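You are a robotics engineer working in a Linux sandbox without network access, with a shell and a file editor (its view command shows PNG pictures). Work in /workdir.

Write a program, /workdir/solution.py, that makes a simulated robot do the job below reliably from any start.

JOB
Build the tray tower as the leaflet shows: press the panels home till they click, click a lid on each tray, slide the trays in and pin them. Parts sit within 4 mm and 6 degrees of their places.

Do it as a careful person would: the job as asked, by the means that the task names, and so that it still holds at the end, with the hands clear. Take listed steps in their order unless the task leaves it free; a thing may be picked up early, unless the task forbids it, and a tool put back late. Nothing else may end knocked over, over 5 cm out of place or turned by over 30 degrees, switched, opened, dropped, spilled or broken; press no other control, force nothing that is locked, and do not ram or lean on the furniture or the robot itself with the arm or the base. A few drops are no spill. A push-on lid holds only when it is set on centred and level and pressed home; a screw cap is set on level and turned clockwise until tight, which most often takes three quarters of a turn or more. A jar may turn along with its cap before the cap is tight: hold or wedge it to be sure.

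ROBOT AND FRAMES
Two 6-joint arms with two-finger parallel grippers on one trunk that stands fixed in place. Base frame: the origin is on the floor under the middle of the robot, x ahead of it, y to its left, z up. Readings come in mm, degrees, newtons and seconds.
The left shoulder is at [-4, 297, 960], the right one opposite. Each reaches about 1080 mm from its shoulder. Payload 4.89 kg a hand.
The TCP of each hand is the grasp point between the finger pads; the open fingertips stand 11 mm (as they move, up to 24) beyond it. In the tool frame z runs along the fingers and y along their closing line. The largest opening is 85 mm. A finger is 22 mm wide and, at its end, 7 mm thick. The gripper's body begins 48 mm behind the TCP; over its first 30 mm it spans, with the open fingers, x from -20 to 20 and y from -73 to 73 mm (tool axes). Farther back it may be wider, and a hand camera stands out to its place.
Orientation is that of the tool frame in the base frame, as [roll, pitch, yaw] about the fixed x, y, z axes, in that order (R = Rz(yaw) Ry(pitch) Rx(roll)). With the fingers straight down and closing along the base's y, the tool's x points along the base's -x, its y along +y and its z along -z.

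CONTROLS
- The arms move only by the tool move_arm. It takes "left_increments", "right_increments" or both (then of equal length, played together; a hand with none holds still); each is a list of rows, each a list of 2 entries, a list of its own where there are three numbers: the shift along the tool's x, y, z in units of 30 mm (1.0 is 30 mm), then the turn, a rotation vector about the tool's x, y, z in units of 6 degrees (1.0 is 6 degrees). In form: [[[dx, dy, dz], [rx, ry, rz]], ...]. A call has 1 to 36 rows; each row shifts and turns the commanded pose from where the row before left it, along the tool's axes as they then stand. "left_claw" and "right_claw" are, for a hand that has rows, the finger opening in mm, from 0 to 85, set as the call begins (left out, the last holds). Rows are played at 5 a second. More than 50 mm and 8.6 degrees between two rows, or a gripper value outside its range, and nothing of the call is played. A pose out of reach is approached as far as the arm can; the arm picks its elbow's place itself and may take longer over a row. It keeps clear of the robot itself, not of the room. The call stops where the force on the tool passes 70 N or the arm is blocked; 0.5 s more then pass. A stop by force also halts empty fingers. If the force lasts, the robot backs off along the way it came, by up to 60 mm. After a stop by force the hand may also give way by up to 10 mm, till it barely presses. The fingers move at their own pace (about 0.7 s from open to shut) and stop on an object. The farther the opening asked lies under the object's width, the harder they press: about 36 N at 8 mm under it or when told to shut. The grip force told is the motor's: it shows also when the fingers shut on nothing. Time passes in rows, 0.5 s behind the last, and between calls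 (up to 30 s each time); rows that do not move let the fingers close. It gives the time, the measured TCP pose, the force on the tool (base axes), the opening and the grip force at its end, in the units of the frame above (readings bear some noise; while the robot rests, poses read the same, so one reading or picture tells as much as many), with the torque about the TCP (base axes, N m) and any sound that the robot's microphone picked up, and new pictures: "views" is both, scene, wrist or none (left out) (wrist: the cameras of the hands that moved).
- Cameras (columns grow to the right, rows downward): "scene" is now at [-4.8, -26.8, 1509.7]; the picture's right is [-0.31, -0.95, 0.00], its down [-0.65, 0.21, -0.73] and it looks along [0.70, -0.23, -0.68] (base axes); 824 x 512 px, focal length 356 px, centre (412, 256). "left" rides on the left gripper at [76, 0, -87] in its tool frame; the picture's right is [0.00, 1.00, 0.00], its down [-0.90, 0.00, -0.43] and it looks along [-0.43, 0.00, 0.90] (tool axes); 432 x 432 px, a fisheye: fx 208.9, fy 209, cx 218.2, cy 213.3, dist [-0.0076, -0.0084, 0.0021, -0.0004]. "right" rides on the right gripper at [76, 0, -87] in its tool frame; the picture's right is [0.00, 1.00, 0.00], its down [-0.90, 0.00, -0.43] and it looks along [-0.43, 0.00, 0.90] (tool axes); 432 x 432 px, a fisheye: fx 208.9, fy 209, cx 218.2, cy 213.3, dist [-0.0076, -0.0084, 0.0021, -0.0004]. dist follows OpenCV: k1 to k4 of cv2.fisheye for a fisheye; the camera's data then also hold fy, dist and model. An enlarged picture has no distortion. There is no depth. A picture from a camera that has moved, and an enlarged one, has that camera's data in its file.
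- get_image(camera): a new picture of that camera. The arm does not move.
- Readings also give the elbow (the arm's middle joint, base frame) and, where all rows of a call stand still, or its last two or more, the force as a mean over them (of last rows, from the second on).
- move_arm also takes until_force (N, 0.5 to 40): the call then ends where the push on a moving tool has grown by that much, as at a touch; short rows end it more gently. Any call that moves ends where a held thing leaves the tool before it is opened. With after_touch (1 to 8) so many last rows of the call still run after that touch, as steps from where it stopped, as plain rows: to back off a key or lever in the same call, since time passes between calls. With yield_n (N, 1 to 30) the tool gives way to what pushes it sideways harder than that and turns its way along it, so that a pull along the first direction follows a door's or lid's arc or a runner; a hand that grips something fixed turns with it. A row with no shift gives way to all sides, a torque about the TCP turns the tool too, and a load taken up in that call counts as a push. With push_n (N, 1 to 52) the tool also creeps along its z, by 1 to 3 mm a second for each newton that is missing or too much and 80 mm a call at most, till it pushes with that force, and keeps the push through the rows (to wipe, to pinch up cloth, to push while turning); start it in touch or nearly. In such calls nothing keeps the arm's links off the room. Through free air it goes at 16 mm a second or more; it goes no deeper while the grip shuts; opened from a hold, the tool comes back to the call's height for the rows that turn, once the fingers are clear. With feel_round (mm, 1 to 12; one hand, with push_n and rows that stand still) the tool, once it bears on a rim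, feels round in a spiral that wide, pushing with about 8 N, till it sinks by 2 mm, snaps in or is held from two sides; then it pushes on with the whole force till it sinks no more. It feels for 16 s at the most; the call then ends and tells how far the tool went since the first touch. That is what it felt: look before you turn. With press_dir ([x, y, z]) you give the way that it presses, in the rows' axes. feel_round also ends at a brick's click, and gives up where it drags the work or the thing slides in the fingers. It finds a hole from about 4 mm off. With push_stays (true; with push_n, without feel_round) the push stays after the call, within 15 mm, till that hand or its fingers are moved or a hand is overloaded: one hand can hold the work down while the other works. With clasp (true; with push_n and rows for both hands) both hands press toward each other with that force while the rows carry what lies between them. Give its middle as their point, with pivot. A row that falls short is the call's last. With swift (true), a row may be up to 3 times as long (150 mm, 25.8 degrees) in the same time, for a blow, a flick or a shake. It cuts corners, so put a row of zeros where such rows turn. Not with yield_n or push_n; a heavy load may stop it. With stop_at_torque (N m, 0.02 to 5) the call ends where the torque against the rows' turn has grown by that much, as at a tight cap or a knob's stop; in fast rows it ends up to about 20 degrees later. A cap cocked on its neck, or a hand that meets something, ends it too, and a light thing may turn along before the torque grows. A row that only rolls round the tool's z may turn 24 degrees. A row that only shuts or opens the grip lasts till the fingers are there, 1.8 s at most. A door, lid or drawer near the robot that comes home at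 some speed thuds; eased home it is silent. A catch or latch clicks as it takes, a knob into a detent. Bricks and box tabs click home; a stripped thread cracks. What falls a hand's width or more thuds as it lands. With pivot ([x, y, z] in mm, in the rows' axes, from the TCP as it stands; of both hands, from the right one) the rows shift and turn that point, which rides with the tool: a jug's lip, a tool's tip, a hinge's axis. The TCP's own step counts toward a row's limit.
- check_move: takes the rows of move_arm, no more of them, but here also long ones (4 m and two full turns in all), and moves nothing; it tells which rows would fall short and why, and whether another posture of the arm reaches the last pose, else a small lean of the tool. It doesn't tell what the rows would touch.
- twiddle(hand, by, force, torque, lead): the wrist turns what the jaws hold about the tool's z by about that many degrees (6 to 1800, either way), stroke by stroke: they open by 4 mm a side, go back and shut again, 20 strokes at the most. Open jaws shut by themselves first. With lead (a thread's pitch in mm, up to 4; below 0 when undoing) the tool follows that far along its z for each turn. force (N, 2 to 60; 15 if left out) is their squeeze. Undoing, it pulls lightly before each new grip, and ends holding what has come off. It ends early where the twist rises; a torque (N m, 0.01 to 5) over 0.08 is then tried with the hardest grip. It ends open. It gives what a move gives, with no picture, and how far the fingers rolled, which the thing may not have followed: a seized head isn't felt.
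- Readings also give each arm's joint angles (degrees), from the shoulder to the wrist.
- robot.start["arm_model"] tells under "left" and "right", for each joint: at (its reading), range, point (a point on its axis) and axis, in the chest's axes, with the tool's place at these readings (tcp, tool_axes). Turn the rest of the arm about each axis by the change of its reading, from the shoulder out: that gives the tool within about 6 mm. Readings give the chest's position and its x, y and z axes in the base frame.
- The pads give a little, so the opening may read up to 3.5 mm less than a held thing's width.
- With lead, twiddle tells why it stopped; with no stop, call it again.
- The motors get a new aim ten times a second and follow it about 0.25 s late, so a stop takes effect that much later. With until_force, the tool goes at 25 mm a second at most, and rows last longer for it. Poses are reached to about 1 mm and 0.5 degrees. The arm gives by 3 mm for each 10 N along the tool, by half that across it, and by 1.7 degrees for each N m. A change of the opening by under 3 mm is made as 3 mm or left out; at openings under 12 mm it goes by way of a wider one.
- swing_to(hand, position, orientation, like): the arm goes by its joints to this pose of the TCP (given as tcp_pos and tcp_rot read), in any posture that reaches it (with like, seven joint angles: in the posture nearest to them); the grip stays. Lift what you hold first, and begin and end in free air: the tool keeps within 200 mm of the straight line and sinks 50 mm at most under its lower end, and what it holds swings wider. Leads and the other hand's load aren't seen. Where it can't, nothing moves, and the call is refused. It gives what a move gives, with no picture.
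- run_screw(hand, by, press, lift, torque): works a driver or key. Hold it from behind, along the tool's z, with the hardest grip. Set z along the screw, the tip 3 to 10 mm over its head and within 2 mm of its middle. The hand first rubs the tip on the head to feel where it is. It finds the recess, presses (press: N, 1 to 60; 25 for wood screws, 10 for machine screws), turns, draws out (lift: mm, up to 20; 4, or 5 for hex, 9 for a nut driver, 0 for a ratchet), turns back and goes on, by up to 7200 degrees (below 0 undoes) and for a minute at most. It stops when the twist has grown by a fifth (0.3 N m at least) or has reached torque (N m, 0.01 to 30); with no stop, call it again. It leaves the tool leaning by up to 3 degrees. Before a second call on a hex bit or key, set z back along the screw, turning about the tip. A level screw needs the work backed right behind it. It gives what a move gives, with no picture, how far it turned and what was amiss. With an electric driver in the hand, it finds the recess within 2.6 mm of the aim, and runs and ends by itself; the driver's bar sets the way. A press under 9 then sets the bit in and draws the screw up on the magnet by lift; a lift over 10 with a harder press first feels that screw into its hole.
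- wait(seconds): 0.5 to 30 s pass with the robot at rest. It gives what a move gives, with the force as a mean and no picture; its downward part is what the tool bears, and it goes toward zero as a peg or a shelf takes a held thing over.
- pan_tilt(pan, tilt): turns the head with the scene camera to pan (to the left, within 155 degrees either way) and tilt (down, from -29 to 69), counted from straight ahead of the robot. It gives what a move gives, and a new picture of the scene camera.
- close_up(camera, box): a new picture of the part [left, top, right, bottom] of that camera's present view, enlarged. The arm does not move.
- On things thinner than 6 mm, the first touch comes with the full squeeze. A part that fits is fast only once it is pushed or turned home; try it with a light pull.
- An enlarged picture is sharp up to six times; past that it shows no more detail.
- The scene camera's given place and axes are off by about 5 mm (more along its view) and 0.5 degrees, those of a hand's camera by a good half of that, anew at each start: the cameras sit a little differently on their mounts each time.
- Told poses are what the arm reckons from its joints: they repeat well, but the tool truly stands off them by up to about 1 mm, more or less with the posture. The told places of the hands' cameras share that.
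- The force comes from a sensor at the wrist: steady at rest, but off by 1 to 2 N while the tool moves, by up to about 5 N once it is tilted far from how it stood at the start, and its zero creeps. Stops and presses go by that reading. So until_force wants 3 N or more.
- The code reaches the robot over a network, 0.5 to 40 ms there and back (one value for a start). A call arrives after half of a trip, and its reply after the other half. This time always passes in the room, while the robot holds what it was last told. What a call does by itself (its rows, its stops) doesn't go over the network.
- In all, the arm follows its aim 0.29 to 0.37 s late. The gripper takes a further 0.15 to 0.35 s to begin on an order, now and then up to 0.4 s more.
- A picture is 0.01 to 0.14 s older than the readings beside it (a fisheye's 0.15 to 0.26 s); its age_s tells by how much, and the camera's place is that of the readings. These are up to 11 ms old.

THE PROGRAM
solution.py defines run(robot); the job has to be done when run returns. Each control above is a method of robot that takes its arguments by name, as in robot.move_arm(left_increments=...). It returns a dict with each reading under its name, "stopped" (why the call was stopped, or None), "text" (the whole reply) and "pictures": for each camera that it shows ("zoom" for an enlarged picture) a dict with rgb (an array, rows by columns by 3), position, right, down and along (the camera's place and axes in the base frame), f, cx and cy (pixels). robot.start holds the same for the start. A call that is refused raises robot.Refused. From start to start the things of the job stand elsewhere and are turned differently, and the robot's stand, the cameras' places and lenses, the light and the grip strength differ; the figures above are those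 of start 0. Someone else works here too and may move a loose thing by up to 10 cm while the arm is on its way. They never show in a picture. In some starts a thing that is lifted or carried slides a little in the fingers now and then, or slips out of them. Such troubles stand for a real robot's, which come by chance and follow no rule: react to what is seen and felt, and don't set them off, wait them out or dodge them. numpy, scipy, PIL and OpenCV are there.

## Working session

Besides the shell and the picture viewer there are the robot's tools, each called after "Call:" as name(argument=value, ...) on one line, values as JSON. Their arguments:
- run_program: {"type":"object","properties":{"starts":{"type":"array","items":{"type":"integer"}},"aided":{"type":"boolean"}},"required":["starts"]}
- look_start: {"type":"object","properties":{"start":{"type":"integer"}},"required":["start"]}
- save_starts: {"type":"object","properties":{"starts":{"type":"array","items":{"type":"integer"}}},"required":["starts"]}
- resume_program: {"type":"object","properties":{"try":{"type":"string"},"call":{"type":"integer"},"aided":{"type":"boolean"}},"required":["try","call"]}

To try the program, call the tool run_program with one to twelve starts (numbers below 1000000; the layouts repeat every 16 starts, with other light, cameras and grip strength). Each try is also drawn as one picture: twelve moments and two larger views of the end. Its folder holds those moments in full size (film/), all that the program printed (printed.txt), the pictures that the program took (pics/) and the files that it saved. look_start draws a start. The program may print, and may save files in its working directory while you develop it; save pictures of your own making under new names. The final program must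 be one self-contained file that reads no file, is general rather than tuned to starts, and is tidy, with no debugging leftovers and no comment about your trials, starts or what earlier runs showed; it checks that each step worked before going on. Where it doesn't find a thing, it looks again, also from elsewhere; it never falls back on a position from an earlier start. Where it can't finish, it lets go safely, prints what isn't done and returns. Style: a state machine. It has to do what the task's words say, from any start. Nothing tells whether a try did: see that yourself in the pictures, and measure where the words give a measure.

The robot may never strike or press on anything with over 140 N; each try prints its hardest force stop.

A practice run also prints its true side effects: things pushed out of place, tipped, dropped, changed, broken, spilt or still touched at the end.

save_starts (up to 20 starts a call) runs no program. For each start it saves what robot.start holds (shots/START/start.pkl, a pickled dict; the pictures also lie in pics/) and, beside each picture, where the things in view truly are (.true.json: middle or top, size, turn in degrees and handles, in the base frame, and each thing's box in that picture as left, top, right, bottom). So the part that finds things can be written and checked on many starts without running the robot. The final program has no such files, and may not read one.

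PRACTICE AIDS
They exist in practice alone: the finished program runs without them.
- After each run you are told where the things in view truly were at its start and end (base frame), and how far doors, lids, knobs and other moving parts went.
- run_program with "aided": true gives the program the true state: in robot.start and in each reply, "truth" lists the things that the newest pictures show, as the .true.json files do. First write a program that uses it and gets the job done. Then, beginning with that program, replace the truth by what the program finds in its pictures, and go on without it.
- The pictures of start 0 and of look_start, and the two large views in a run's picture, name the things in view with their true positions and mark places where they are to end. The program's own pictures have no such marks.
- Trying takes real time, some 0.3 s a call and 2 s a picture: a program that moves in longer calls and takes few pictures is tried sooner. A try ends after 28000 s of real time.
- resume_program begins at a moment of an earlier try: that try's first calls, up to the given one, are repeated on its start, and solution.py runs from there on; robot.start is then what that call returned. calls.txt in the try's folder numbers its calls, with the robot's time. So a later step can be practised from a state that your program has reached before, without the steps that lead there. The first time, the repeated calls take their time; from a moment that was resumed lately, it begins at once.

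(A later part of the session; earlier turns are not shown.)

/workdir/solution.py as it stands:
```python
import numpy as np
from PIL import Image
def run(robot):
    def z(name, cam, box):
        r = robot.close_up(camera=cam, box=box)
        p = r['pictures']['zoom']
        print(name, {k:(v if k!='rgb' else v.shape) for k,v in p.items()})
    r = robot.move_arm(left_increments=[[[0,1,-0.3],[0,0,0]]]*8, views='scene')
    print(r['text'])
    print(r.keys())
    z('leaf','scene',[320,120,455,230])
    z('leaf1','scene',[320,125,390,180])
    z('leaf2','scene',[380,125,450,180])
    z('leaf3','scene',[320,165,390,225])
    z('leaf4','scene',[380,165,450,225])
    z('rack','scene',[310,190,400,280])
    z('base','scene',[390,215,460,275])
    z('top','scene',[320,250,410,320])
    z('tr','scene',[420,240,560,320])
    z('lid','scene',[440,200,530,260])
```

Call:
run_program(starts=[2], aided=true)

```text
start 2: the program ran to its end; ended at 3 s after 11 calls; force stops 0; side effects: none; picture: runs/002_start2/film.png
truly, at the start (base frame, mm): tower base middle [773.0, -150.0, 749.0], turned -83.0 degrees; green drill tray middle [601.0, -421.0, 747.0], turned -89.0 degrees; yellow drill tray middle [574.0, -188.0, 747.0], turned 65.0 degrees; red drill tray middle [609.0, -510.0, 747.0], turned -91.0 degrees; blue drill tray middle [585.0, -344.0, 747.0], turned -84.0 degrees; locking pin middle [576.0, 125.0, 815.0], turned -109.0 degrees; teal tower side middle [764.0, 157.0, 822.0], turned -76.0 degrees; tower back middle [785.0, 77.0, 822.0], turned -76.0 degrees; purple tower side middle [805.0, -3.0, 822.0], turned -76.0 degrees; tower top middle [633.0, 22.0, 754.0], turned 93.0 degrees; tray lid middle [753.0, -429.0, 747.0],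 turned 8.0 degrees; tray lid middle [822.0, -302.0, 747.0], turned -106.0 degrees; tray lid middle [885.0, -514.0, 747.0], turned -180.0 degrees; tray lid middle [874.0, -405.0, 747.0], turned 108.0 degrees; pin block middle [576.0, 125.0, 762.0], turned -109.0 degrees; panel rack middle [785.0, 77.0, 749.0], turned -76.0 degrees
truly, at the end (base frame, mm): tower base middle [773.0, -150.0, 749.0], turned -83.0 degrees; green drill tray middle [601.0, -421.0, 747.0], turned -89.0 degrees; yellow drill tray middle [574.0, -188.0, 747.0], turned 65.0 degrees; red drill tray middle [609.0, -510.0, 747.0], turned -91.0 degrees; blue drill tray middle [585.0, -344.0, 747.0], turned -84.0 degrees; locking pin middle [576.0, 125.0, 815.0], turned -109.0 degrees; teal tower side middle [764.0, 157.0, 822.0], turned -76.0 degrees; tower back middle [785.0, 77.0, 822.0], turned -76.0 degrees; purple tower side middle [805.0, -3.0, 822.0], turned -76.0 degrees; tower top middle [633.0, 22.0, 754.0], turned 93.0 degrees; tray lid middle [753.0, -429.0, 747.0], turned 8.0 degrees; tray lid middle [822.0, -302.0, 747.0], turned -106.0 degrees; tray lid middle [885.0, -514.0, 747.0], turned -180.0 degrees; tray lid middle [874.0, -405.0, 747.0], turned 108.0 degrees; pin block middle [576.0, 125.0, 762.0], turned -109.0 degrees; roof knob middle [812.0, 483.0, 770.0], turned -90.0 degrees
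0.6836, -0.104 , -0.7224]), 'f': 1460.5, 'cx': 526.0, 'cy': 633.0, 'age_s': 0.104, 'rgb': (512, 824, 3)}
leaf1 {'position': array([  -4.2,  -12.3, 1504.7]), 'right': array([-1.503e-01, -9.886e-01,  1.000e-04]), 'down': array([-0.7143,  0.1085, -0.6914]), 'along': array([ 0.6836, -0.104 , -0.7225]), 'f': 2921.0, 'cx': 942.6, 'cy': 1219.5, 'age_s': 0.111, 'rgb': (512, 824, 3)}
leaf2 {'position': array([  -4.2,  -12.3, 1504.7]), 'right': array([-1.503e-01, -9.886e-01,  1.000e-04]), 'down': array([-0.7143,  0.1085, -0.6914]), 'along': array([ 0.6835, -0.104 , -0.7225]), 'f': 2921.0, 'cx': 384.1, 'cy': 1219.5, 'age_s': 0.097, 'rgb': (512, 824, 3)}
leaf3 {'position': array([  -4.1,  -12.3, 1504.7]), 'right': array([-1.503e-01, -9.886e-01,  1.000e-04]), 'down': array([-0.7143,  0.1085, -0.6914]), 'along': array([ 0.6835, -0.104 , -0.7225]), 'f': 2677.6, 'cx': 898.4, 'cy': 776.5, 'age_s': 0.094, 'rgb': (512, 824, 3)}
leaf4 {'position': array([  -4.1,  -12.4, 1504.7]), 'right': array([-0.1503, -0.9886,  0.    ]), 'down': array([-0.7143,  0.1086, -0.6914]), 'along': array([ 0.6835, -0.1039, -0.7225]), 'f': 2677.6, 'cx': 386.4, 'cy': 776.5, 'age_s': 0.101, 'rgb': (512, 824, 3)}
rack {'position': array([  -4.1,  -12.5, 1504.6]), 'right': array([-0.1503, -0.9886,  0.    ]), 'down': array([-0.7143,  0.1086, -0.6914]), 'along': array([ 0.6835, -0.1039, -0.7225]), 'f': 1785.0, 'cx': 736.3, 'cy': 375.5, 'age_s': 0.097, 'rgb': (512, 824, 3)}
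base {'position': array([  -4.1,  -12.5, 1504.6]), 'right': array([-0.1503, -0.9886,  0.    ]), 'down': array([-0.7143,  0.1086, -0.6914]), 'along': array([ 0.6835, -0.1039, -0.7225]), 'f': 2677.6, 'cx': 301.1, 'cy': 349.9, 'age_s': 0.084, 'rgb': (512, 824, 3)}
top {'position': array([  -4.2,  -12.5, 1504.6]), 'right': array([-1.503e-01, -9.886e-01, -1.000e-04]), 'down': array([-0.7143,  0.1087, -0.6914]), 'along': array([ 0.6835, -0.1039, -0.7225]), 'f': 2295.1, 'cx': 755.8, 'cy': 43.9, 'age_s': 0.09, 'rgb': (512, 824, 3)}
tr {'position': array([  -4.2,  -12.5, 1504.6]), 'right': array([-0.1504, -0.9886,  0.    ]), 'down': array([-0.7142,  0.1087, -0.6914]), 'along': array([ 0.6836, -0.1039, -0.7225]), 'f': 1846.8, 'cx': -47.1, 'cy': 114.7, 'age_s': 0.087, 'rgb': (512, 824, 3)}
lid {'position': array([  -4.2,  -12.5, 1504.6]), 'right': array([-0.1504, -0.9886,  0.    ]), 'down': array([-0.7142,  0.1086, -0.6914]), 'along': array([ 0.6836, -0.1039, -0.7225]), 'f': 2677.6, 'cx': -210.9, 'cy': 477.9, 'age_s': 0.107, 'rgb': (512, 824, 3)}
```

```bash
cd /workdir; ls runs/002_start2 runs/002_start2/pics; head -c 2500 runs/002_start2/printed.txt; cat runs/002_start2/calls.txt | cut -c1-200; python3 -c "
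from PIL import Image
import glob
f=sorted(glob.glob('runs/002_start2/pics/*zoom*.png'))
print(f)
W=Image.new('RGB',(824*2,512*2))
for i in range(4): W.paste(Image.open(f[i+1]),((i%2)*824,(i//2)*512))
W.save('m0.png')
W=Image.new('RGB',(824*2,512*3))
for i,k in enumerate([0,5,6,7,8,9]): W.paste(Image.open(f[k]),((i%2)*824,(i//2)*512))
W.save('m1.png')
"
```

```text
runs/002_start2:
calls.txt
film
film.png
pics
printed.txt
solution.py

runs/002_start2/pics:
000_left.json
000_left.png
000_right.json
000_right.png
000_scene.json
000_scene.png
001_scene.json
001_scene.png
002_zoom.json
002_zoom.png
003_zoom.json
003_zoom.png
004_zoom.json
004_zoom.png
005_zoom.json
005_zoom.png
006_zoom.json
006_zoom.png
007_zoom.json
007_zoom.png
008_zoom.json
008_zoom.png
009_zoom.json
009_zoom.png
010_zoom.json
010_zoom.png
011_zoom.json
011_zoom.png
clock: 2.2
left_tcp_pos: [545.0, 369.8, 1071.1]
left_tcp_rot: [-179.8, 0.0, -180.0]
left_ft_force: [-0.2, -0.3, 0.6]
left_ft_torque: [0.05, -0.05, -0.01]
left_finger_gap: 85.1
left_gripper_force: 0.2
left_joint angles: [-10.1, -2.3, 0.0, 102.8, 100.5, 89.8, -10.1]
left_elbow: [44.9, 410.1, 1385.1]
right_tcp_pos: [411.2, -381.0, 1004.4]
right_tcp_rot: [179.9, 0.1, 179.9]
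right_ft_force: [-0.2, -0.2, 0.0]
right_ft_torque: [0.02, -0.03, 0.01]
right_finger_gap: 85.1
right_gripper_force: 0.1
right_joint angles: [-16.0, -20.5, 0.0, 127.1, 106.6, 89.9, -15.9]
right_elbow: [-81.0, -372.0, 1357.9]
left joints allow a turn about the tool's z of: [160.0, -180.0]
chest position: [-0.1, 0.1, 960.0]
chest axes: [[1.0, 0.0001, 0.0], [-0.0001, 1.0, 0.0], [0.0, 0.0, 1.0]]
head pan, tilt: [-8.7, 46.3]
dict_keys(['stopped', 'text', 'clock', 'left_tcp_pos', 'left_tcp_rot', 'left_ft_force', 'left_ft_torque', 'left_finger_gap', 'left_gripper_force', 'left_joint angles', 'left_elbow', 'right_tcp_pos', 'right_tcp_rot', 'right_ft_force', 'right_ft_torque', 'right_finger_gap', 'right_gripper_force', 'right_joint angles', 'right_elbow', "left joints allow a turn about the tool's z of", 'chest position', 'chest axes', 'head pan, tilt', 'truth', 'pictures'])
leaf {'position': array([  -4.2,  -12.4, 1504.7]), 'right': array([-0.1503, -0.9886,  0.    ]), 'down': array([-0.7142,  0.1086, -0.6914]), 'along': array([ 0.6836, -0.104 , -0.7224]), 'f': 1460.5, 'cx': 526.0, 'cy': 633.0, 'age_s': 0.104, 'rgb': (512, 824, 3)}
leaf1 {'position': array([  -4.2,  -12.3, 1504.7]), 'right': array([-1.503e-01, -9.886e-01,  1.000e-04]), 'down': array([-0.7143,  0.1085, -0.6914]), 'along': array([ 0.6836, -0.104 , -0.7225]), 'f': 2921.0, 'cx': 942.6, 'cy': 1219.5, 'age_s': 0.111, 'rgb': (512, 824, 3)}
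leaf2 {'position': array([  -4.2,  -12.3, 1504.7]), 'right': array([-1.503e-01, -9.886e-01,  1.000e-04]), 'down': array([-0.7143,  0.1085, -0.6914]), 'along': array([ 0.6835, -0.104 , -0.7225]), 'f': 2921.0, 'cx': 384.1, 'cy': 1219.5, 'age_s': 0.097, 'rgb': (512, 824, 3)}
leaf3 {'position': array([  -4.1,  -12.3, 1504.7]), 'right': array([-1.503e-01, -9.886e-01,  1.000e-04]), 'down': array([-0.7143,  0.1085, -0.6914]), 'along': array([ 0.6835, -0.104 , -0.7225]), 'f': 2677.6, 'cx': 898.4, 'cy': 776.5, 'age_s': 0.094, 'rgb': (512, 824, 3)}
leaf4 {'position': array([  -4.1,  -12.4, 1504.7]), 'right': array([-0.1503, -0.9886,  0.    ]), 'down': array([-0.7143,  0.1086, -0.6914]), 'along': array([ 0.6835, -0.11 2.2 s move_arm
2 2.3 s close_up
3 2.3 s close_up
4 2.4 s close_up
5 2.4 s close_up
6 2.4 s close_up
7 2.5 s close_up
8 2.5 s close_up
9 2.5 s close_up
10 2.5 s close_up
11 2.6 s close_up
['runs/002_start2/pics/002_zoom.png', 'runs/002_start2/pics/003_zoom.png', 'runs/002_start2/pics/004_zoom.png', 'runs/002_start2/pics/005_zoom.png', 'runs/002_start2/pics/006_zoom.png', 'runs/002_start2/pics/007_zoom.png', 'runs/002_start2/pics/008_zoom.png', 'runs/002_start2/pics/009_zoom.png', 'runs/002_start2/pics/010_zoom.png', 'runs/002_start2/pics/011_zoom.png']
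```

View /workdir/m0.png

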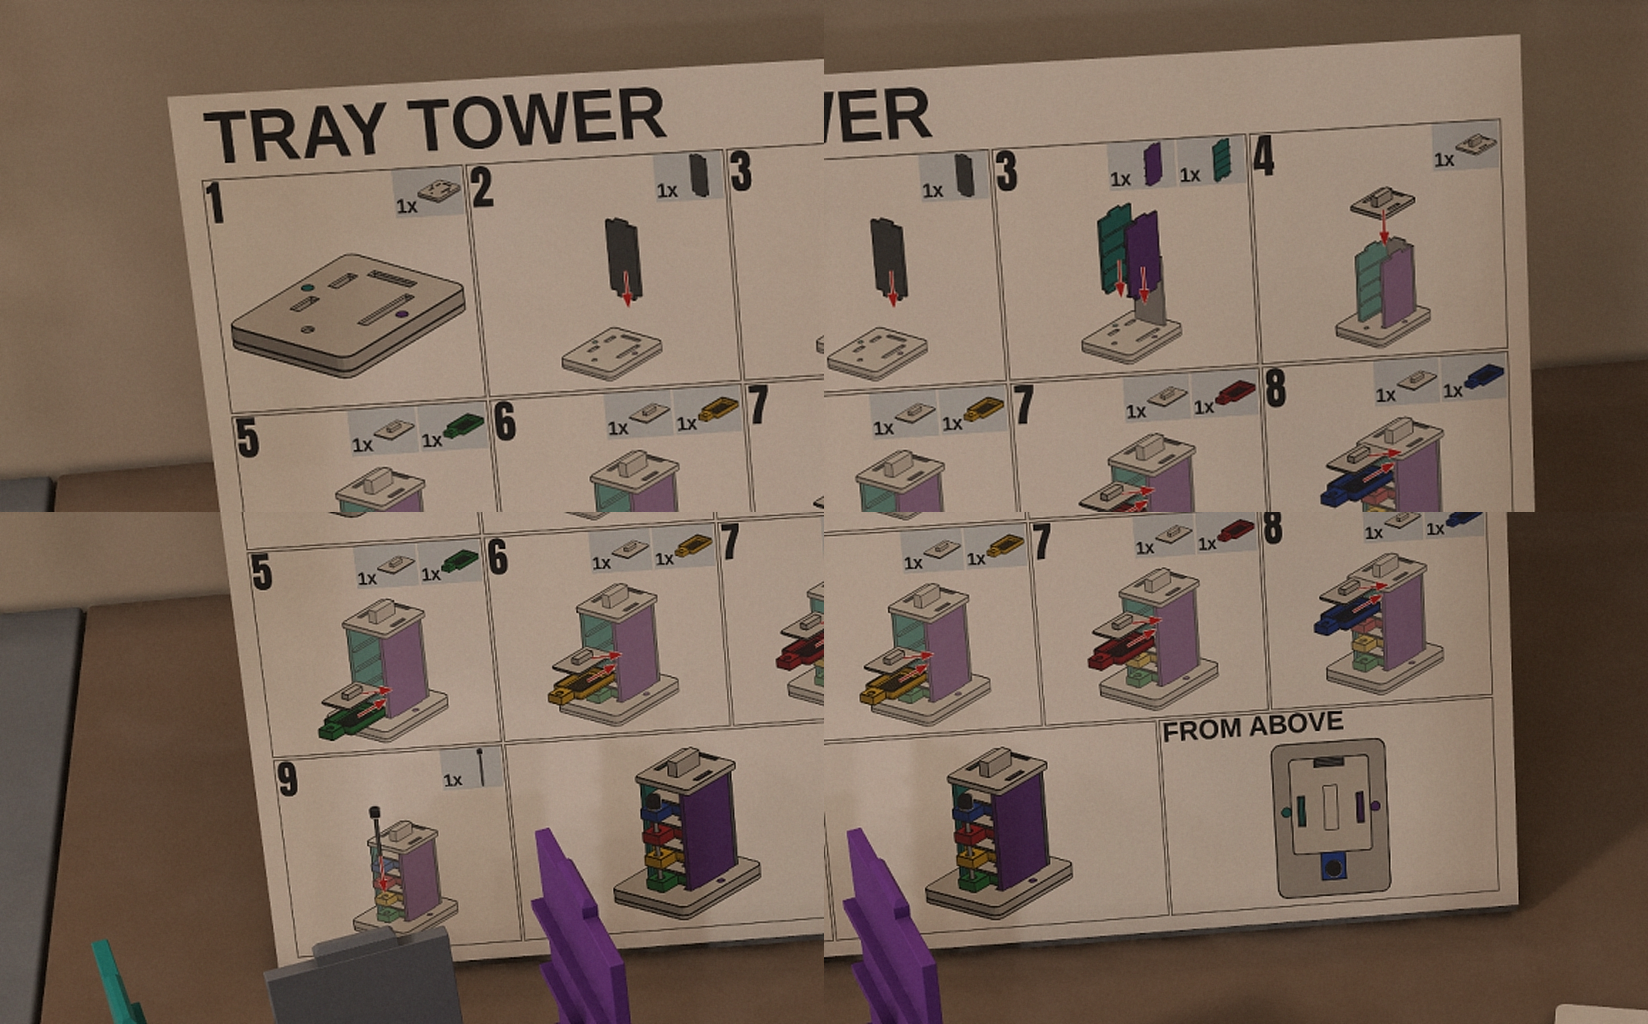

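View /workdir/m1.png

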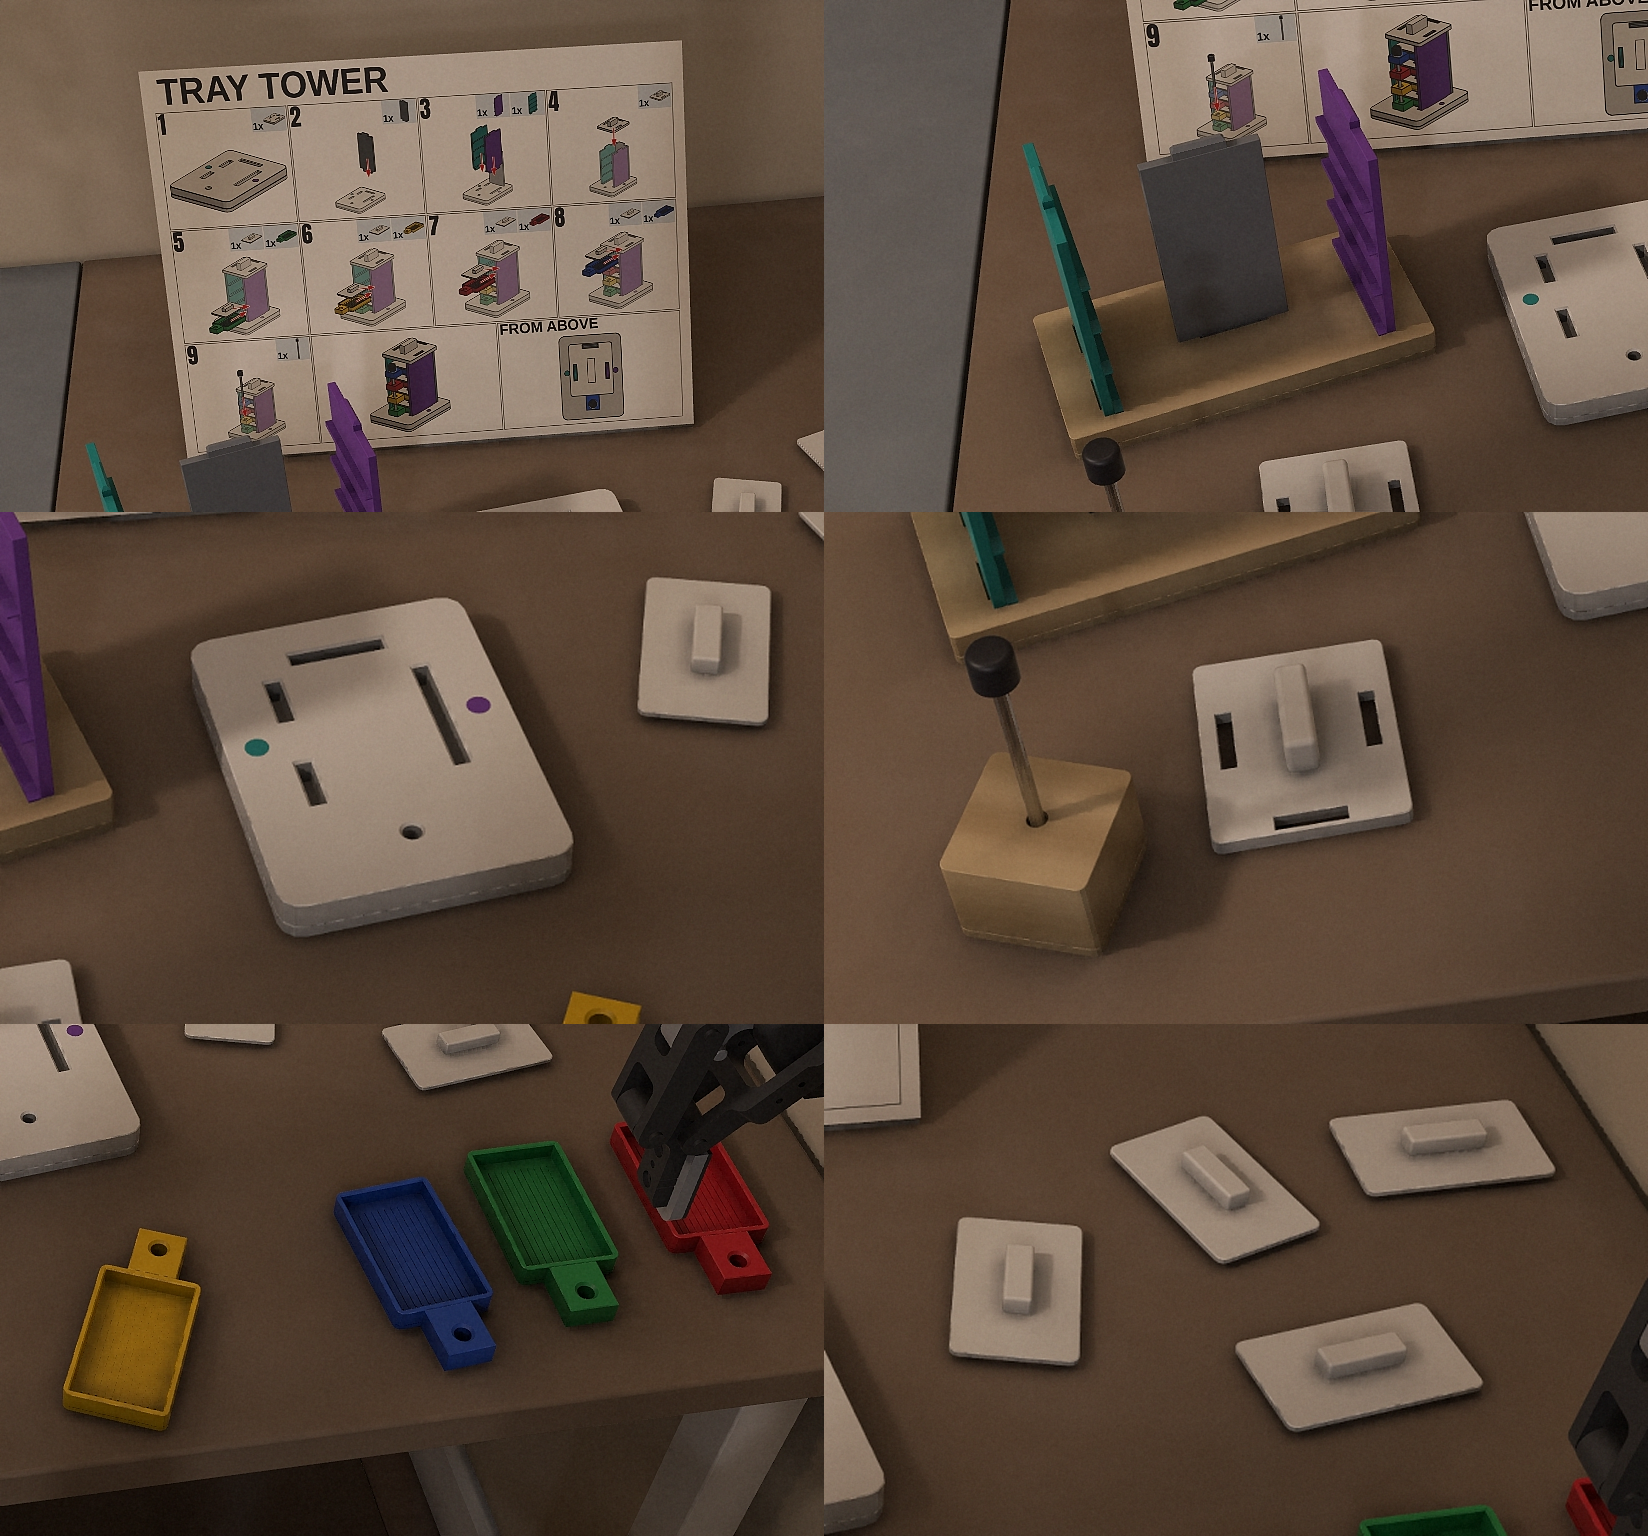

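View /workdir/runs/002_start2/film.png

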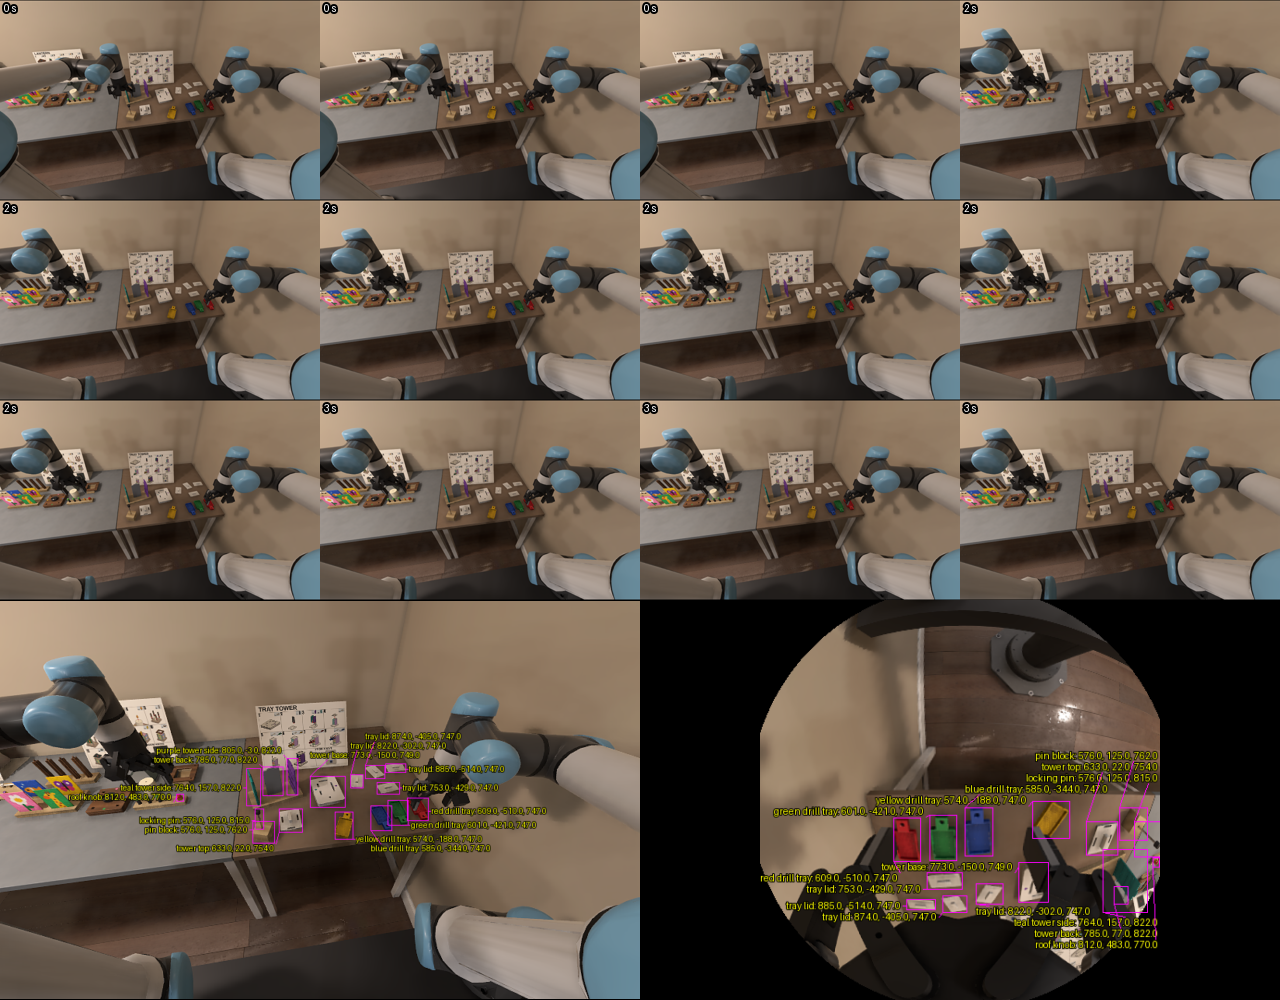

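```bash
cd /workdir; ls runs/002_start2/film; python3 -c "
import json
for s in range(16):
    for c in ['scene','left','right']:
        n=[t['name'].split()[0] for t in json.load(open(f'shots/{s}/pics/000_{c}.true.json'))['things'] if 'drill' in t['name']]
        if len(n)==4: print(s,n);break
print(set(t['name'] for s in range(16) for c in ['scene','left','right'] for t in json.load(open(f'shots/{s}/pics/000_{c}.true.json'))['things']))
import pickle
for s in range(16):
    d=pickle.load(open(f'shots/{s}/start.pkl','rb'))
    print(s,d['left_joint angles'],d['right_joint angles'],d['left_tcp_rot'],d['right_tcp_rot'],d['pictures']['scene']['position'])
"
```

```text
00_0s.png
01_0s.png
02_0s.png
03_2s.png
04_2s.png
05_2s.png
06_2s.png
07_2s.png
08_2s.png
09_3s.png
10_3s.png
11_3s.png
0 ['green', 'yellow', 'red', 'blue']
1 ['green', 'yellow', 'red', 'blue']
2 ['green', 'yellow', 'red', 'blue']
3 ['green', 'yellow', 'red', 'blue']
4 ['green', 'yellow', 'red', 'blue']
5 ['green', 'yellow', 'red', 'blue']
6 ['green', 'yellow', 'red', 'blue']
7 ['green', 'yellow', 'red', 'blue']
8 ['green', 'yellow', 'red', 'blue']
9 ['green', 'yellow', 'red', 'blue']
10 ['green', 'yellow', 'red', 'blue']
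11 ['green', 'yellow', 'red', 'blue']
12 ['green', 'yellow', 'red', 'blue']
13 ['green', 'yellow', 'red', 'blue']
14 ['green', 'yellow', 'red', 'blue']
15 ['green', 'yellow', 'red', 'blue']
{'teal tower side', 'locking pin', 'tower top', 'roof knob', 'purple tower side', 'blue drill tray', 'yellow drill tray', 'tray lid', 'tower base', 'tower back', 'red drill tray', 'panel rack', 'pin block', 'green drill tray'}
0 [27.4, 20.6, 0.0, 81.4, 102.0, 90.0, 27.4] [-24.4, -8.3, 0.0, 118.7, 110.4, 90.0, -24.4] [180.0, 0.0, 180.0] [180.0, 0.0, 180.0] [  -4.8  -26.8 1509.7]
1 [-72.6, -5.1, 0.0, 115.9, 110.8, 90.1, -72.7] [30.8, 23.9, 0.0, 72.7, 96.5, 90.0, 30.8] [180.0, -0.1, -180.0] [-179.9, -0.1, 180.0] [ -14.4   42.3 1505.4]
2 [17.1, 11.1, 0.0, 99.3, 110.3, 90.0, 17.1] [-16.0, -20.5, 0.0, 127.1, 106.6, 89.9, -15.9] [-180.0, 0.0, 180.0] [-180.0, 0.1, 179.9] [  -4.2  -12.4 1504.7]
3 [38.6, 20.0, 0.0, 81.9, 101.8, 90.0, 38.6] [-46.2, -13.5, 0.0, 125.9, 112.3, 90.0, -46.3] [180.0, 0.0, -179.9] [180.0, 0.0, -180.0] [  -9.9  -36.5 1507.5]
4 [18.1, 24.7, 0.0, 80.8, 105.4, 90.0, 18.1] [-17.8, -11.5, 0.0, 122.0, 110.5, 90.0, -17.8] [180.0, 0.0, -179.9] [180.0, 0.0, 180.0] [  -4.8  -22.8 1507.3]
5 [20.6, 14.1, 0.0, 93.6, 107.7, 90.0, 20.6] [-16.8, -4.7, 0.0, 111.0, 106.3, 90.0, -16.9] [180.0, 0.0, -179.9] [-180.0, 0.0, -180.0] [  -2.6  -16.7 1508.6]
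6 [30.2, 23.8, 0.0, 77.7, 101.5, 90.0, 30.1] [-19.1, -1.8, 0.0, 103.2, 101.3, 90.0, -19.1] [180.0, 0.0, -180.0] [179.9, -0.1, 180.0] [  -5.5  -25.3 1507.5]
7 [19.1, 25.6, 0.0, 79.7, 105.4, 90.1, 19.1] [-15.0, -19.5, 0.0, 127.1, 107.5, 90.0, -15.1] [-180.0, 0.1, -180.0] [180.0, -0.1, -179.9] [  -5.1  -17.6 1504.7]
8 [18.2, 25.3, 0.0, 82.5, 107.8, 90.0, 18.2] [-18.2, -16.5, 0.0, 114.3, 97.8, 90.1, -18.3] [-180.0, 0.0, -179.9] [-179.9, 0.0, -180.0] [  -3.7  -20.3 1508.1]
9 [22.7, 15.4, 0.0, 88.1, 103.5, 90.0, 22.7] [-12.8, -20.3, 0.0, 114.7, 94.5, 89.9, -12.8] [-180.0, 0.0, -180.0] [180.0, 0.1, 180.0] [  -3.9  -13.9 1505.6]
10 [25.5, 17.8, 0.0, 80.4, 98.1, 90.0, 25.6] [-17.1, -23.4, 0.0, 119.4, 95.9, 89.9, -17.0] [-180.0, 0.0, -179.9] [179.9, -0.1, 179.9] [  -4.5  -16.6 1505.3]
11 [21.5, 13.6, 0.0, 87.2, 100.8, 90.0, 21.5] [-23.1, -6.6, 0.0, 120.1, 113.4, 90.0, -23.1] [180.0, 0.0, 180.0] [180.0, 0.0, 180.0] [  -4.5  -22.8 1508. ]
12 [21.4, 28.5, 0.0, 77.1, 105.6, 90.0, 21.3] [-11.2, -18.6, 0.0, 116.5, 97.8, 90.0, -11.2] [180.0, 0.0, 179.9] [179.9, -0.1, -180.0] [  -3.5  -17.3 1507.4]
13 [34.8, 16.5, 0.0, 90.2, 106.7, 90.0, 34.8] [-32.4, 1.2, 0.0, 105.2, 106.4, 90.0, -32.4] [-180.0, 0.0, -180.0] [180.0, 0.1, 180.0] [ -12.1  -38.3 1505.6]
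14 [26.2, 18.1, 0.0, 76.8, 94.9, 90.0, 26.2] [-10.1, -17.3, 0.0, 117.8, 100.5, 90.0, -10.0] [-180.0, 0.0, 180.0] [-180.0, 0.0, -180.0] [  -8.4  -27.3 1504. ]
15 [-29.7, -17.5, 0.0, 120.4, 102.9, 90.0, -29.7] [30.0, 23.6, 0.0, 77.1, 100.8, 90.0, 30.1] [180.0, 0.0, -180.0] [-180.0, 0.0, 179.9] [ -13.9   42.3 1506. ]
```

```bash
mkdir -p /workdir/dev; cd /workdir; cat > dev/xlib.py <<'E'
import numpy as np, pickle, time
from scipy.spatial.transform import Rotation as Rot
def pose(R=np.eye(3), p=(0,0,0)):
    T=np.eye(4); T[:3,:3]=R; T[:3,3]=p; return T
def rot(ax,deg): return pose(Rot.from_euler(ax,deg,degrees=True).as_matrix())
def tr(x=0,y=0,z=0): return pose(p=(x,y,z))
inv=np.linalg.inv
def tcp(r,h): return pose(Rot.from_euler('xyz',r[h+'_tcp_rot'],degrees=True).as_matrix(), r[h+'_tcp_pos'])
DOWN=rot('y',180)
def down(x,y,z,yaw=0,tilt=0):
    "yaw: heading (camera is behind); tilt>0: fingers point ahead"
    return tr(x,y,z)@rot('z',yaw)@rot('y',-tilt)@DOWN
def rows_to(A,B,step=40,turn=8):
    d=np.linalg.norm(B[:3,3]-A[:3,3]); rv=Rot.from_matrix(A[:3,:3].T@B[:3,:3]).as_rotvec()
    n=max(1,int(np.ceil(max(d/step,np.degrees(np.linalg.norm(rv))/turn))))
    out=[];P=A
    for i in range(1,n+1):
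        Q=pose(A[:3,:3]@Rot.from_rotvec(rv*i/n).as_matrix(),A[:3,3]+(B[:3,3]-A[:3,3])*i/n)
        D=inv(P)@Q
        out.append([(D[:3,3]/30).tolist(),(np.degrees(Rot.from_matrix(D[:3,:3]).as_rotvec())/6).tolist()]);P=Q
    return out
CAMPOS=np.array([76,0,-87.]); 
CAM=pose(np.array([[0,1,0],[-.9026,0,-.4305],[-.4305,0,.9026]]).T,CAMPOS)
class X:
    def __init__(s,robot):
        s.rb=robot; s.r=robot.start; s.n=0
    def T(s,h): return tcp(s.r,h)
    def go(s,h,*Ts,claw=None,step=40,turn=8,still=0,quiet=False,**kw):
        rows=[];A=s.T(h)
        for B in Ts: rows+=rows_to(A,B,step,turn);A=B
        rows+=[[[0,0,0],[0,0,0]]]*still
        while rows:
            a={h+'_increments':rows[:36]}; rows=rows[36:]
            if claw is not None: a[h+'_claw']=claw
            s.r=s.rb.move_arm(**a,**kw)
            if s.r['stopped']: break
        D=inv(A)@s.T(h)
        if not quiet: print(f"go {h[0]} t={s.r['clock']:.1f} p",np.round(s.T(h)[:3,3],1),'err',np.round(D[:3,3],1),np.round(np.degrees(Rot.from_matrix(D[:3,:3]).as_rotvec()),1),'F',s.r[h+'_ft_force'],s.r[h+'_ft_torque'],'gap',s.r[h+'_finger_gap'],s.r[h+'_gripper_force'],s.r['stopped'] or '',s.extra())
        return s.r
    def extra(s):
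        return ' | '.join(l for l in s.r['text'].split('\n') if not l.startswith(('left','right','clock','chest','head')))
    def claw(s,h,w):
        return s.go(h,claw=w,still=1)
    def zoom(s,name,h,P,rad):
        "enlarged picture round the point P"
        if h=='scene':
            c=s.rb.start['pictures']['scene']; 
            v=np.array([c['right'],c['down'],c['along']])@(np.array(P)-c['position'])
            u=np.array([c['cx'],c['cy']])+c['f']*v[:2]/v[2]; w=c['f']*rad/v[2]
        else:
            C=s.T(h)@CAM; v=inv(C)[:3]@np.r_[P,1]
            th=np.arctan2(np.hypot(v[0],v[1]),v[2]); u=np.array([218.2,213.3])+208.9*th*v[:2]/max(np.hypot(v[0],v[1]),1e-9); w=208.9*rad/np.linalg.norm(v)
        box=[int(u[0]-w),int(u[1]-w),int(u[0]+w),int(u[1]+w)]
        try: r=s.rb.close_up(camera=h,box=box)
        except s.rb.Refused as e: print('refused',name,e); return
        p=dict(r['pictures']['zoom']); p['T']=tcp(r,h) if h!='scene' else None; p['box']=box; p['truth']=r.get('truth')
        pickle.dump(p,open(f'z_{name}.pkl','wb')); s.n+=1
        return p
    def things(s):
        out={}
        for t in s.rb.start['truth']:
            out.setdefault(t['name'],[]).append(t)
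        return out
E
cat > dev/e1.py <<'E'
def run(robot):
    x=X(robot)
    print(str(robot.start['truth'])[:600])
    def view(name,h,P,yaw,pitch,dist,rad):
        # camera looks at P; pitch = angle of the view from straight down
        T=down(0,0,0,yaw,pitch-25.5); C=T@CAM
        T[:3,3]=np.array(P)-C[:3,2]*dist-C[:3,3]
        T=T
        x.go(h,T,still=2); x.zoom(name,h,P,rad)
    def view2(name,h,P,yaw,pitch,dist,rad,off=20):
        # the target lies off degrees above the picture's middle, clear of the fingers
        T=down(0,0,0,yaw,pitch+off-25.5); C=T@CAM
        d=(C@rot('x',off))[:3,2]
        T[:3,3]=np.array(P)-d*dist-C[:3,3]
        x.go(h,T,still=2); x.zoom(name,h,P,rad)
    x.go('left',down(500,400,1080))
    B=(773,-150,758)
    view2('base0','right',B,7,0,230,95)
    view2('base1','right',B,7,35,230,95)
    view2('base2','right',B,67,30,230,95)
    view2('base3','right',B,-43,30,230,95)
    for nm,P in [('tray',(585,-344,754)),('lid',(822,-302,750))]:
        x.go('right',tr(0,0,60)@x.T('right'))
        view2(nm+'0','right',P,6,0,190,70)
        view2(nm+'1','right',P,6,40,190,70)
        view2(nm+'2','right',P,76,40,190,70)
    x.go('right',tr(0,0,60)@x.T('right'),down(450,-400,1000))
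    P=(633,22,750)
    x.go('left',down(600,50,1080))
    view2('top0','left',P,3,0,260,70)
    x.go('left',down(650,50,1080))
    P=(785,77,830)
    view2('rack0','left',P,14,0,280,130)
    view2('rack1','left',P,14,40,320,130)
    view2('rack2','left',P,-50,45,320,130)
    x.go('left',down(700,50,1080))
    x.go('left',down(550,200,1080))
    x.go('right',down(600,-200,1080,60))
    view2('rack3','right',P,70,45,320,130)
    view2('pin0','right',(576,125,815),80,45,300,90)
    view2('top1','right',(633,22,750),60,40,200,70)
    x.go('right',down(550,-150,1050,90))
    x.go('right',down(550,-150,1080,90,45),still=2)
    x.zoom('hand0','right',(550,200,1170),170)
    x.go('left',down(550,200,1080,-90),still=2)
    x.zoom('hand1','right',(550,200,1170),170)
    x.go('left',claw=0,still=2)
    x.zoom('hand2','scene',(550,200,1170),170)
    robot.get_image(camera='left')
E
cat dev/xlib.py dev/e1.py > solution.py
```

```text
(no output)
```

Call:
run_program(starts=[2], aided=true)

```text
start 2: the program crashed; ended at 6 s after 3 calls; force stops 0; side effects: none; picture: runs/003_start2/film.png
truly, at the start (base frame, mm): tower base middle [773.0, -150.0, 749.0], turned -83.0 degrees; green drill tray middle [601.0, -421.0, 747.0], turned -89.0 degrees; yellow drill tray middle [574.0, -188.0, 747.0], turned 65.0 degrees; red drill tray middle [609.0, -510.0, 747.0], turned -91.0 degrees; blue drill tray middle [585.0, -344.0, 747.0], turned -84.0 degrees; locking pin middle [576.0, 125.0, 815.0], turned -109.0 degrees; teal tower side middle [764.0, 157.0, 822.0], turned -76.0 degrees; tower back middle [785.0, 77.0, 822.0], turned -76.0 degrees; purple tower side middle [805.0, -3.0, 822.0], turned -76.0 degrees; tower top middle [633.0, 22.0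, 754.0], turned 93.0 degrees; tray lid middle [753.0, -429.0, 747.0], turned 8.0 degrees; tray lid middle [822.0, -302.0, 747.0], turned -106.0 degrees; tray lid middle [885.0, -514.0, 747.0], turned -180.0 degrees; tray lid middle [874.0, -405.0, 747.0], turned 108.0 degrees; pin block middle [576.0, 125.0, 762.0], turned -109.0 degrees; panel rack middle [785.0, 77.0, 749.0], turned -76.0 degrees
truly, at the end (base frame, mm): tower base middle [773.0, -150.0, 749.0], turned -83.0 degrees; green drill tray middle [601.0, -421.0, 747.0], turned -89.0 degrees; yellow drill tray middle [574.0, -188.0, 747.0], turned 65.0 degrees; red drill tray middle [609.0, -510.0, 747.0], turned -91.0 degrees; blue drill tray middle [585.0, -344.0, 747.0], turned -84.0 degrees; locking pin middle [576.0, 125.0, 815.0], turned -109.0 degrees; teal tower side middle [764.0, 157.0, 822.0], turned -76.0 degrees; tower back middle [785.0, 77.0, 822.0], turned -76.0 degrees; purple tower side middle [805.0, -3.0, 822.0], turned -76.0 degrees; tower top middle [633.0, 22.0, 754.0], turned 93.0 degrees; tray lid middle [753.0, -429.0, 747.0], turned 8.0 degrees; tray lid middle [822.0, -302.0, 747.0], turned -106.0 degrees; tray lid middle [885.0, -514.0, 747.0], turned -180.0 degrees; tray lid middle [874.0, -405.0, 747.0], turned 108.0 degrees; leaflet middle [1048.0, -82.0, 873.0], turned -92.0 degrees; panel rack middle [785.0, 77.0, 749.0], turned -76.0 degrees
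[{'name': 'tower base', 'centre': [773.0, -150.0, 749.0], 'size': [120.0, 160.0, 18.0], 'yaw': -83.0, 'tilt': 0, 'foot_top_z': [740.0, 758.0]}, {'name': 'green drill tray', 'centre': [601.0, -421.0, 747.0], 'size': [54.0, 118.0, 14.0], 'yaw': -89.0, 'tilt': 0, 'foot_top_z': [740.0, 754.0]}, {'name': 'yellow drill tray', 'centre': [574.0, -188.0, 747.0], 'size': [54.0, 118.0, 14.0], 'yaw': 65.0, 'tilt': 0, 'foot_top_z': [740.0, 754.0]}, {'name': 'red drill tray', 'centre': [609.0, -510.0, 747.0], 'size': [54.0, 118.0, 14.0], 'yaw': -91.0, 'tilt': 0, 'foot_top_z': [740.0, 754.0]}, {'name': 'blue
go l t=2.2 p [ 500.4  399.5 1080.2] err [-0.4 -0.5 -0.2] [ 0.2 -0.1  0. ] F [-0.1, -0.3, 0.6] [0.05, -0.03, -0.01] gap 85.1 0.2  
go r t=5.9 p [ 838.8 -141.7  893.4] err [0.9 0.2 0.8] [ 0.  -0.1 -0. ] F [-0.5, -0.4, 0.7] [0.07, -0.11, 0.0] gap 85.1 0.0  
Traceback (most recent call last):
  File "solution.py", line 81, in run
    view2('base0','right',B,7,0,230,95)
    ~~~~~^^^^^^^^^^^^^^^^^^^^^^^^^^^^^^
  File "solution.py", line 78, in view2
    x.go(h,T,still=2); x.zoom(name,h,P,rad)
                       ~~~~~~^^^^^^^^^^^^^^
  File "solution.py", line 56, in zoom
    p=dict(r['pictures']['zoom']); p['T']=tcp(r,h) if h!='scene' else None; p['box']=box; p['truth']=r.get('truth')
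                                          ~~~^^^^^
  File "solution.py", line 8, in tcp
    def tcp(r,h): return pose(Rot.from_euler('xyz',r[h+'_tcp_rot'],degrees=True).as_matrix(), r[h+'_tcp_pos'])
                                                   ~^^^^^^^^^^^^^^
KeyError: 'right_tcp_rot'
```

```bash
cd /workdir; sed -i "s/p\['T'\]=tcp(r,h) if h!='scene' else None/p['T']=s.T(h) if h!='scene' else None/" dev/xlib.py; sed -i '/print(str(robot.start/d' dev/e1.py; cat dev/xlib.py dev/e1.py > solution.py
```

```text
(no output)
```

Call:
run_program(starts=[2], aided=true)

```text
start 2: the program ran to its end; ended at 71 s after 51 calls; force stops 0; side effects: none; picture: runs/004_start2/film.png
truly, at the start (base frame, mm): tower base middle [773.0, -150.0, 749.0], turned -83.0 degrees; green drill tray middle [601.0, -421.0, 747.0], turned -89.0 degrees; yellow drill tray middle [574.0, -188.0, 747.0], turned 65.0 degrees; red drill tray middle [609.0, -510.0, 747.0], turned -91.0 degrees; blue drill tray middle [585.0, -344.0, 747.0], turned -84.0 degrees; locking pin middle [576.0, 125.0, 815.0], turned -109.0 degrees; teal tower side middle [764.0, 157.0, 822.0], turned -76.0 degrees; tower back middle [785.0, 77.0, 822.0], turned -76.0 degrees; purple tower side middle [805.0, -3.0, 822.0], turned -76.0 degrees; tower top middle [633.0, 22.0, 754.0], turned 93.0 degrees; tray lid middle [753.0, -429.0, 747.0], turned 8.0 degrees; tray lid middle [822.0, -302.0, 747.0], turned -106.0 degrees; tray lid middle [885.0, -514.0, 747.0], turned -180.0 degrees; tray lid middle [874.0, -405.0, 747.0], turned 108.0 degrees; pin block middle [576.0, 125.0, 762.0], turned -109.0 degrees; panel rack middle [785.0, 77.0, 749.0], turned -76.0 degrees
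truly, at the end (base frame, mm): tower base middle [773.0, -150.0, 749.0], turned -83.0 degrees; green drill tray middle [601.0, -421.0, 747.0], turned -89.0 degrees; yellow drill tray middle [574.0, -188.0, 747.0], turned 65.0 degrees; red drill tray middle [609.0, -510.0, 747.0], turned -91.0 degrees; blue drill tray middle [585.0, -344.0, 747.0], turned -84.0 degrees; locking pin middle [576.0, 125.0, 815.0], turned -109.0 degrees; teal tower side middle [764.0, 157.0, 822.0], turned -76.0 degrees; tower back middle [785.0, 77.0, 822.0], turned -76.0 degrees; purple tower side middle [805.0, -3.0, 822.0], turned -76.0 degrees; tower top middle [633.0, 22.0, 754.0], turned 93.0 degrees; tray lid middle [753.0, -429.0, 747.0], turned 8.0 degrees; tray lid middle [822.0, -302.0, 747.0], turned -106.0 degrees; tray lid middle [885.0, -514.0, 747.0], turned -180.0 degrees; tray lid middle [874.0, -405.0, 747.0], turned 108.0 degrees; pin block middle [576.0, 125.0, 762.0], turned -109.0 degrees; panel rack middle [785.0, 77.0, 749.0], turned -76.0 degrees
e arm was blocked; the commanded pose is now the measured one
go r t=33.6 p [ 449.8 -401.1  999.5] err [ 0.2 -1.1  0.5] [ 0.1 -0.3 -0.1] F [-0.1, -0.3, 0.7] [0.04, -0.03, -0.01] gap 85.1 0.1  stops so far: 3
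go l t=37.1 p [ 599.6   51.3 1080.1] err [ 0.4  1.3 -0.1] [-0.  0. -0.] F [-0.2, -0.2, 0.6] [0.03, -0.03, 0.0] gap 85.1 0.0  stops so far: 3
go l t=40.0 p [700.7  25.1 916.2] err [-0.4 -0.4 -0.1] [0.3 0.  0.2] F [0.1, -0.1, 0.6] [0.03, 0.01, 0.01] gap 85.1 0.0  stops so far: 3
go l t=41.6 p [ 649.2   48.9 1080.5] err [ 0.8 -1.1 -0.5] [-0.1 -0.1 -0.2] F [0.0, -0.4, 0.3] [0.05, -0.01, -0.02] gap 85.1 0.1  stops so far: 3
go l t=43.4 p [ 843.5   92.1 1017.6] err [ 7.   0.5 -0.8] [-0.1 -0.4  0.3] F [-0.7, 0.2, 0.3] [-0.02, -0.1, 0.0] gap 85.1 0.0  stops so far: 3
go l t=45.7 p [ 693.5   54.5 1047.1] err [ 0.   0.3 -0.8] [0.1 0.1 0.3] F [-0.7, -0.1, 0.0] [-0.06, -0.11, -0.05] gap 85.1 0.0  stops so far: 3
go l t=48.4 p [ 712.2  163.4 1037.7] err [ 0.4 -0.2 -0.6] [-0.1 -0.4 -0.2] F [-1.4, -0.7, -0.2] [-0.07, -0.25, 0.12] gap 85.1 0.0  stops so far: 3
go l t=50.6 p [ 699.5   48.9 1079.3] err [ 0.5 -1.1  0.7] [-0.3  0.1 -0.3] F [-0.5, 0.0, 0.8] [-0.01, -0.07, -0.01] gap 85.1 0.0  stops so far: 3
go l t=52.6 p [ 550.7  201.3 1079.2] err [-0.7  1.3  0.8] [ 0.1 -0.1  0.3] F [0.4, -0.9, 1.1] [0.13, 0.05, 0.0] gap 85.1 0.0  stops so far: 3
go r t=54.9 p [ 600.2 -199.9 1079.5] err [-0.2 -0.1  0.5] [-0.2  0.  -0.3] F [-0.2, -0.2, 0.1] [0.03, -0.06, 0.0] gap 85.1 0.2  stops so far: 3
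go r t=57.1 p [ 746.6  -29.6 1038. ] err [ 0.5 -0.4 -1. ] [ 0.  -0.2 -0.1] F [-1.7, 0.0, -0.7] [0.0, -0.2, -0.19] gap 85.1 0.1  stops so far: 3
go r t=59.2 p [ 559.3   29.1 1008.9] err [-1.  -0.2  0.1] [-0.  -0.1  0.2] F [-1.7, 0.3, -1.1] [0.02, -0.2, -0.2] gap 85.1 0.0  stops so far: 3
go r t=61.0 p [624.8   7.3 874.5] err [ 0.2 -0.2 -0.1] [ 0.1  0.2 -0.1] F [-1.3, -0.3, -0.4] [0.0, -0.14, -0.11] gap 85.1 0.1  stops so far: 3
go r t=63.3 p [ 550.1 -149.8 1050.6] err [-0.2 -0.1 -0.6] [ 0.1 -0.2  0. ] F [-0.4, 0.1, 0.1] [-0.02, -0.08, -0.01] gap 85.1 0.0  stops so far: 3
go r t=65.5 p [ 550.2 -150.  1079.7] err [ 0.2 -0.2  0.2] [-0.1  0.2  0.1] F [-2.3, -0.3, -0.8] [0.09, -0.25, -0.28] gap 85.1 0.1  stops so far: 3
go l t=68.9 p [ 550.2  200.9 1081. ] err [ 0.9  0.2 -1. ] [-0.   0.2  0. ] F [-0.4, -0.3, 0.5] [0.03, -0.06, 0.0] gap 85.1 0.1  stops so far: 3
go l t=71.0 p [ 550.2  200.9 1081. ] err [0. 0. 0.] [-0.  0.  0.] F [-0.3, -0.3, 0.3] [0.04, -0.05, 0.0] gap 0.0 33.3  stops so far: 3
```

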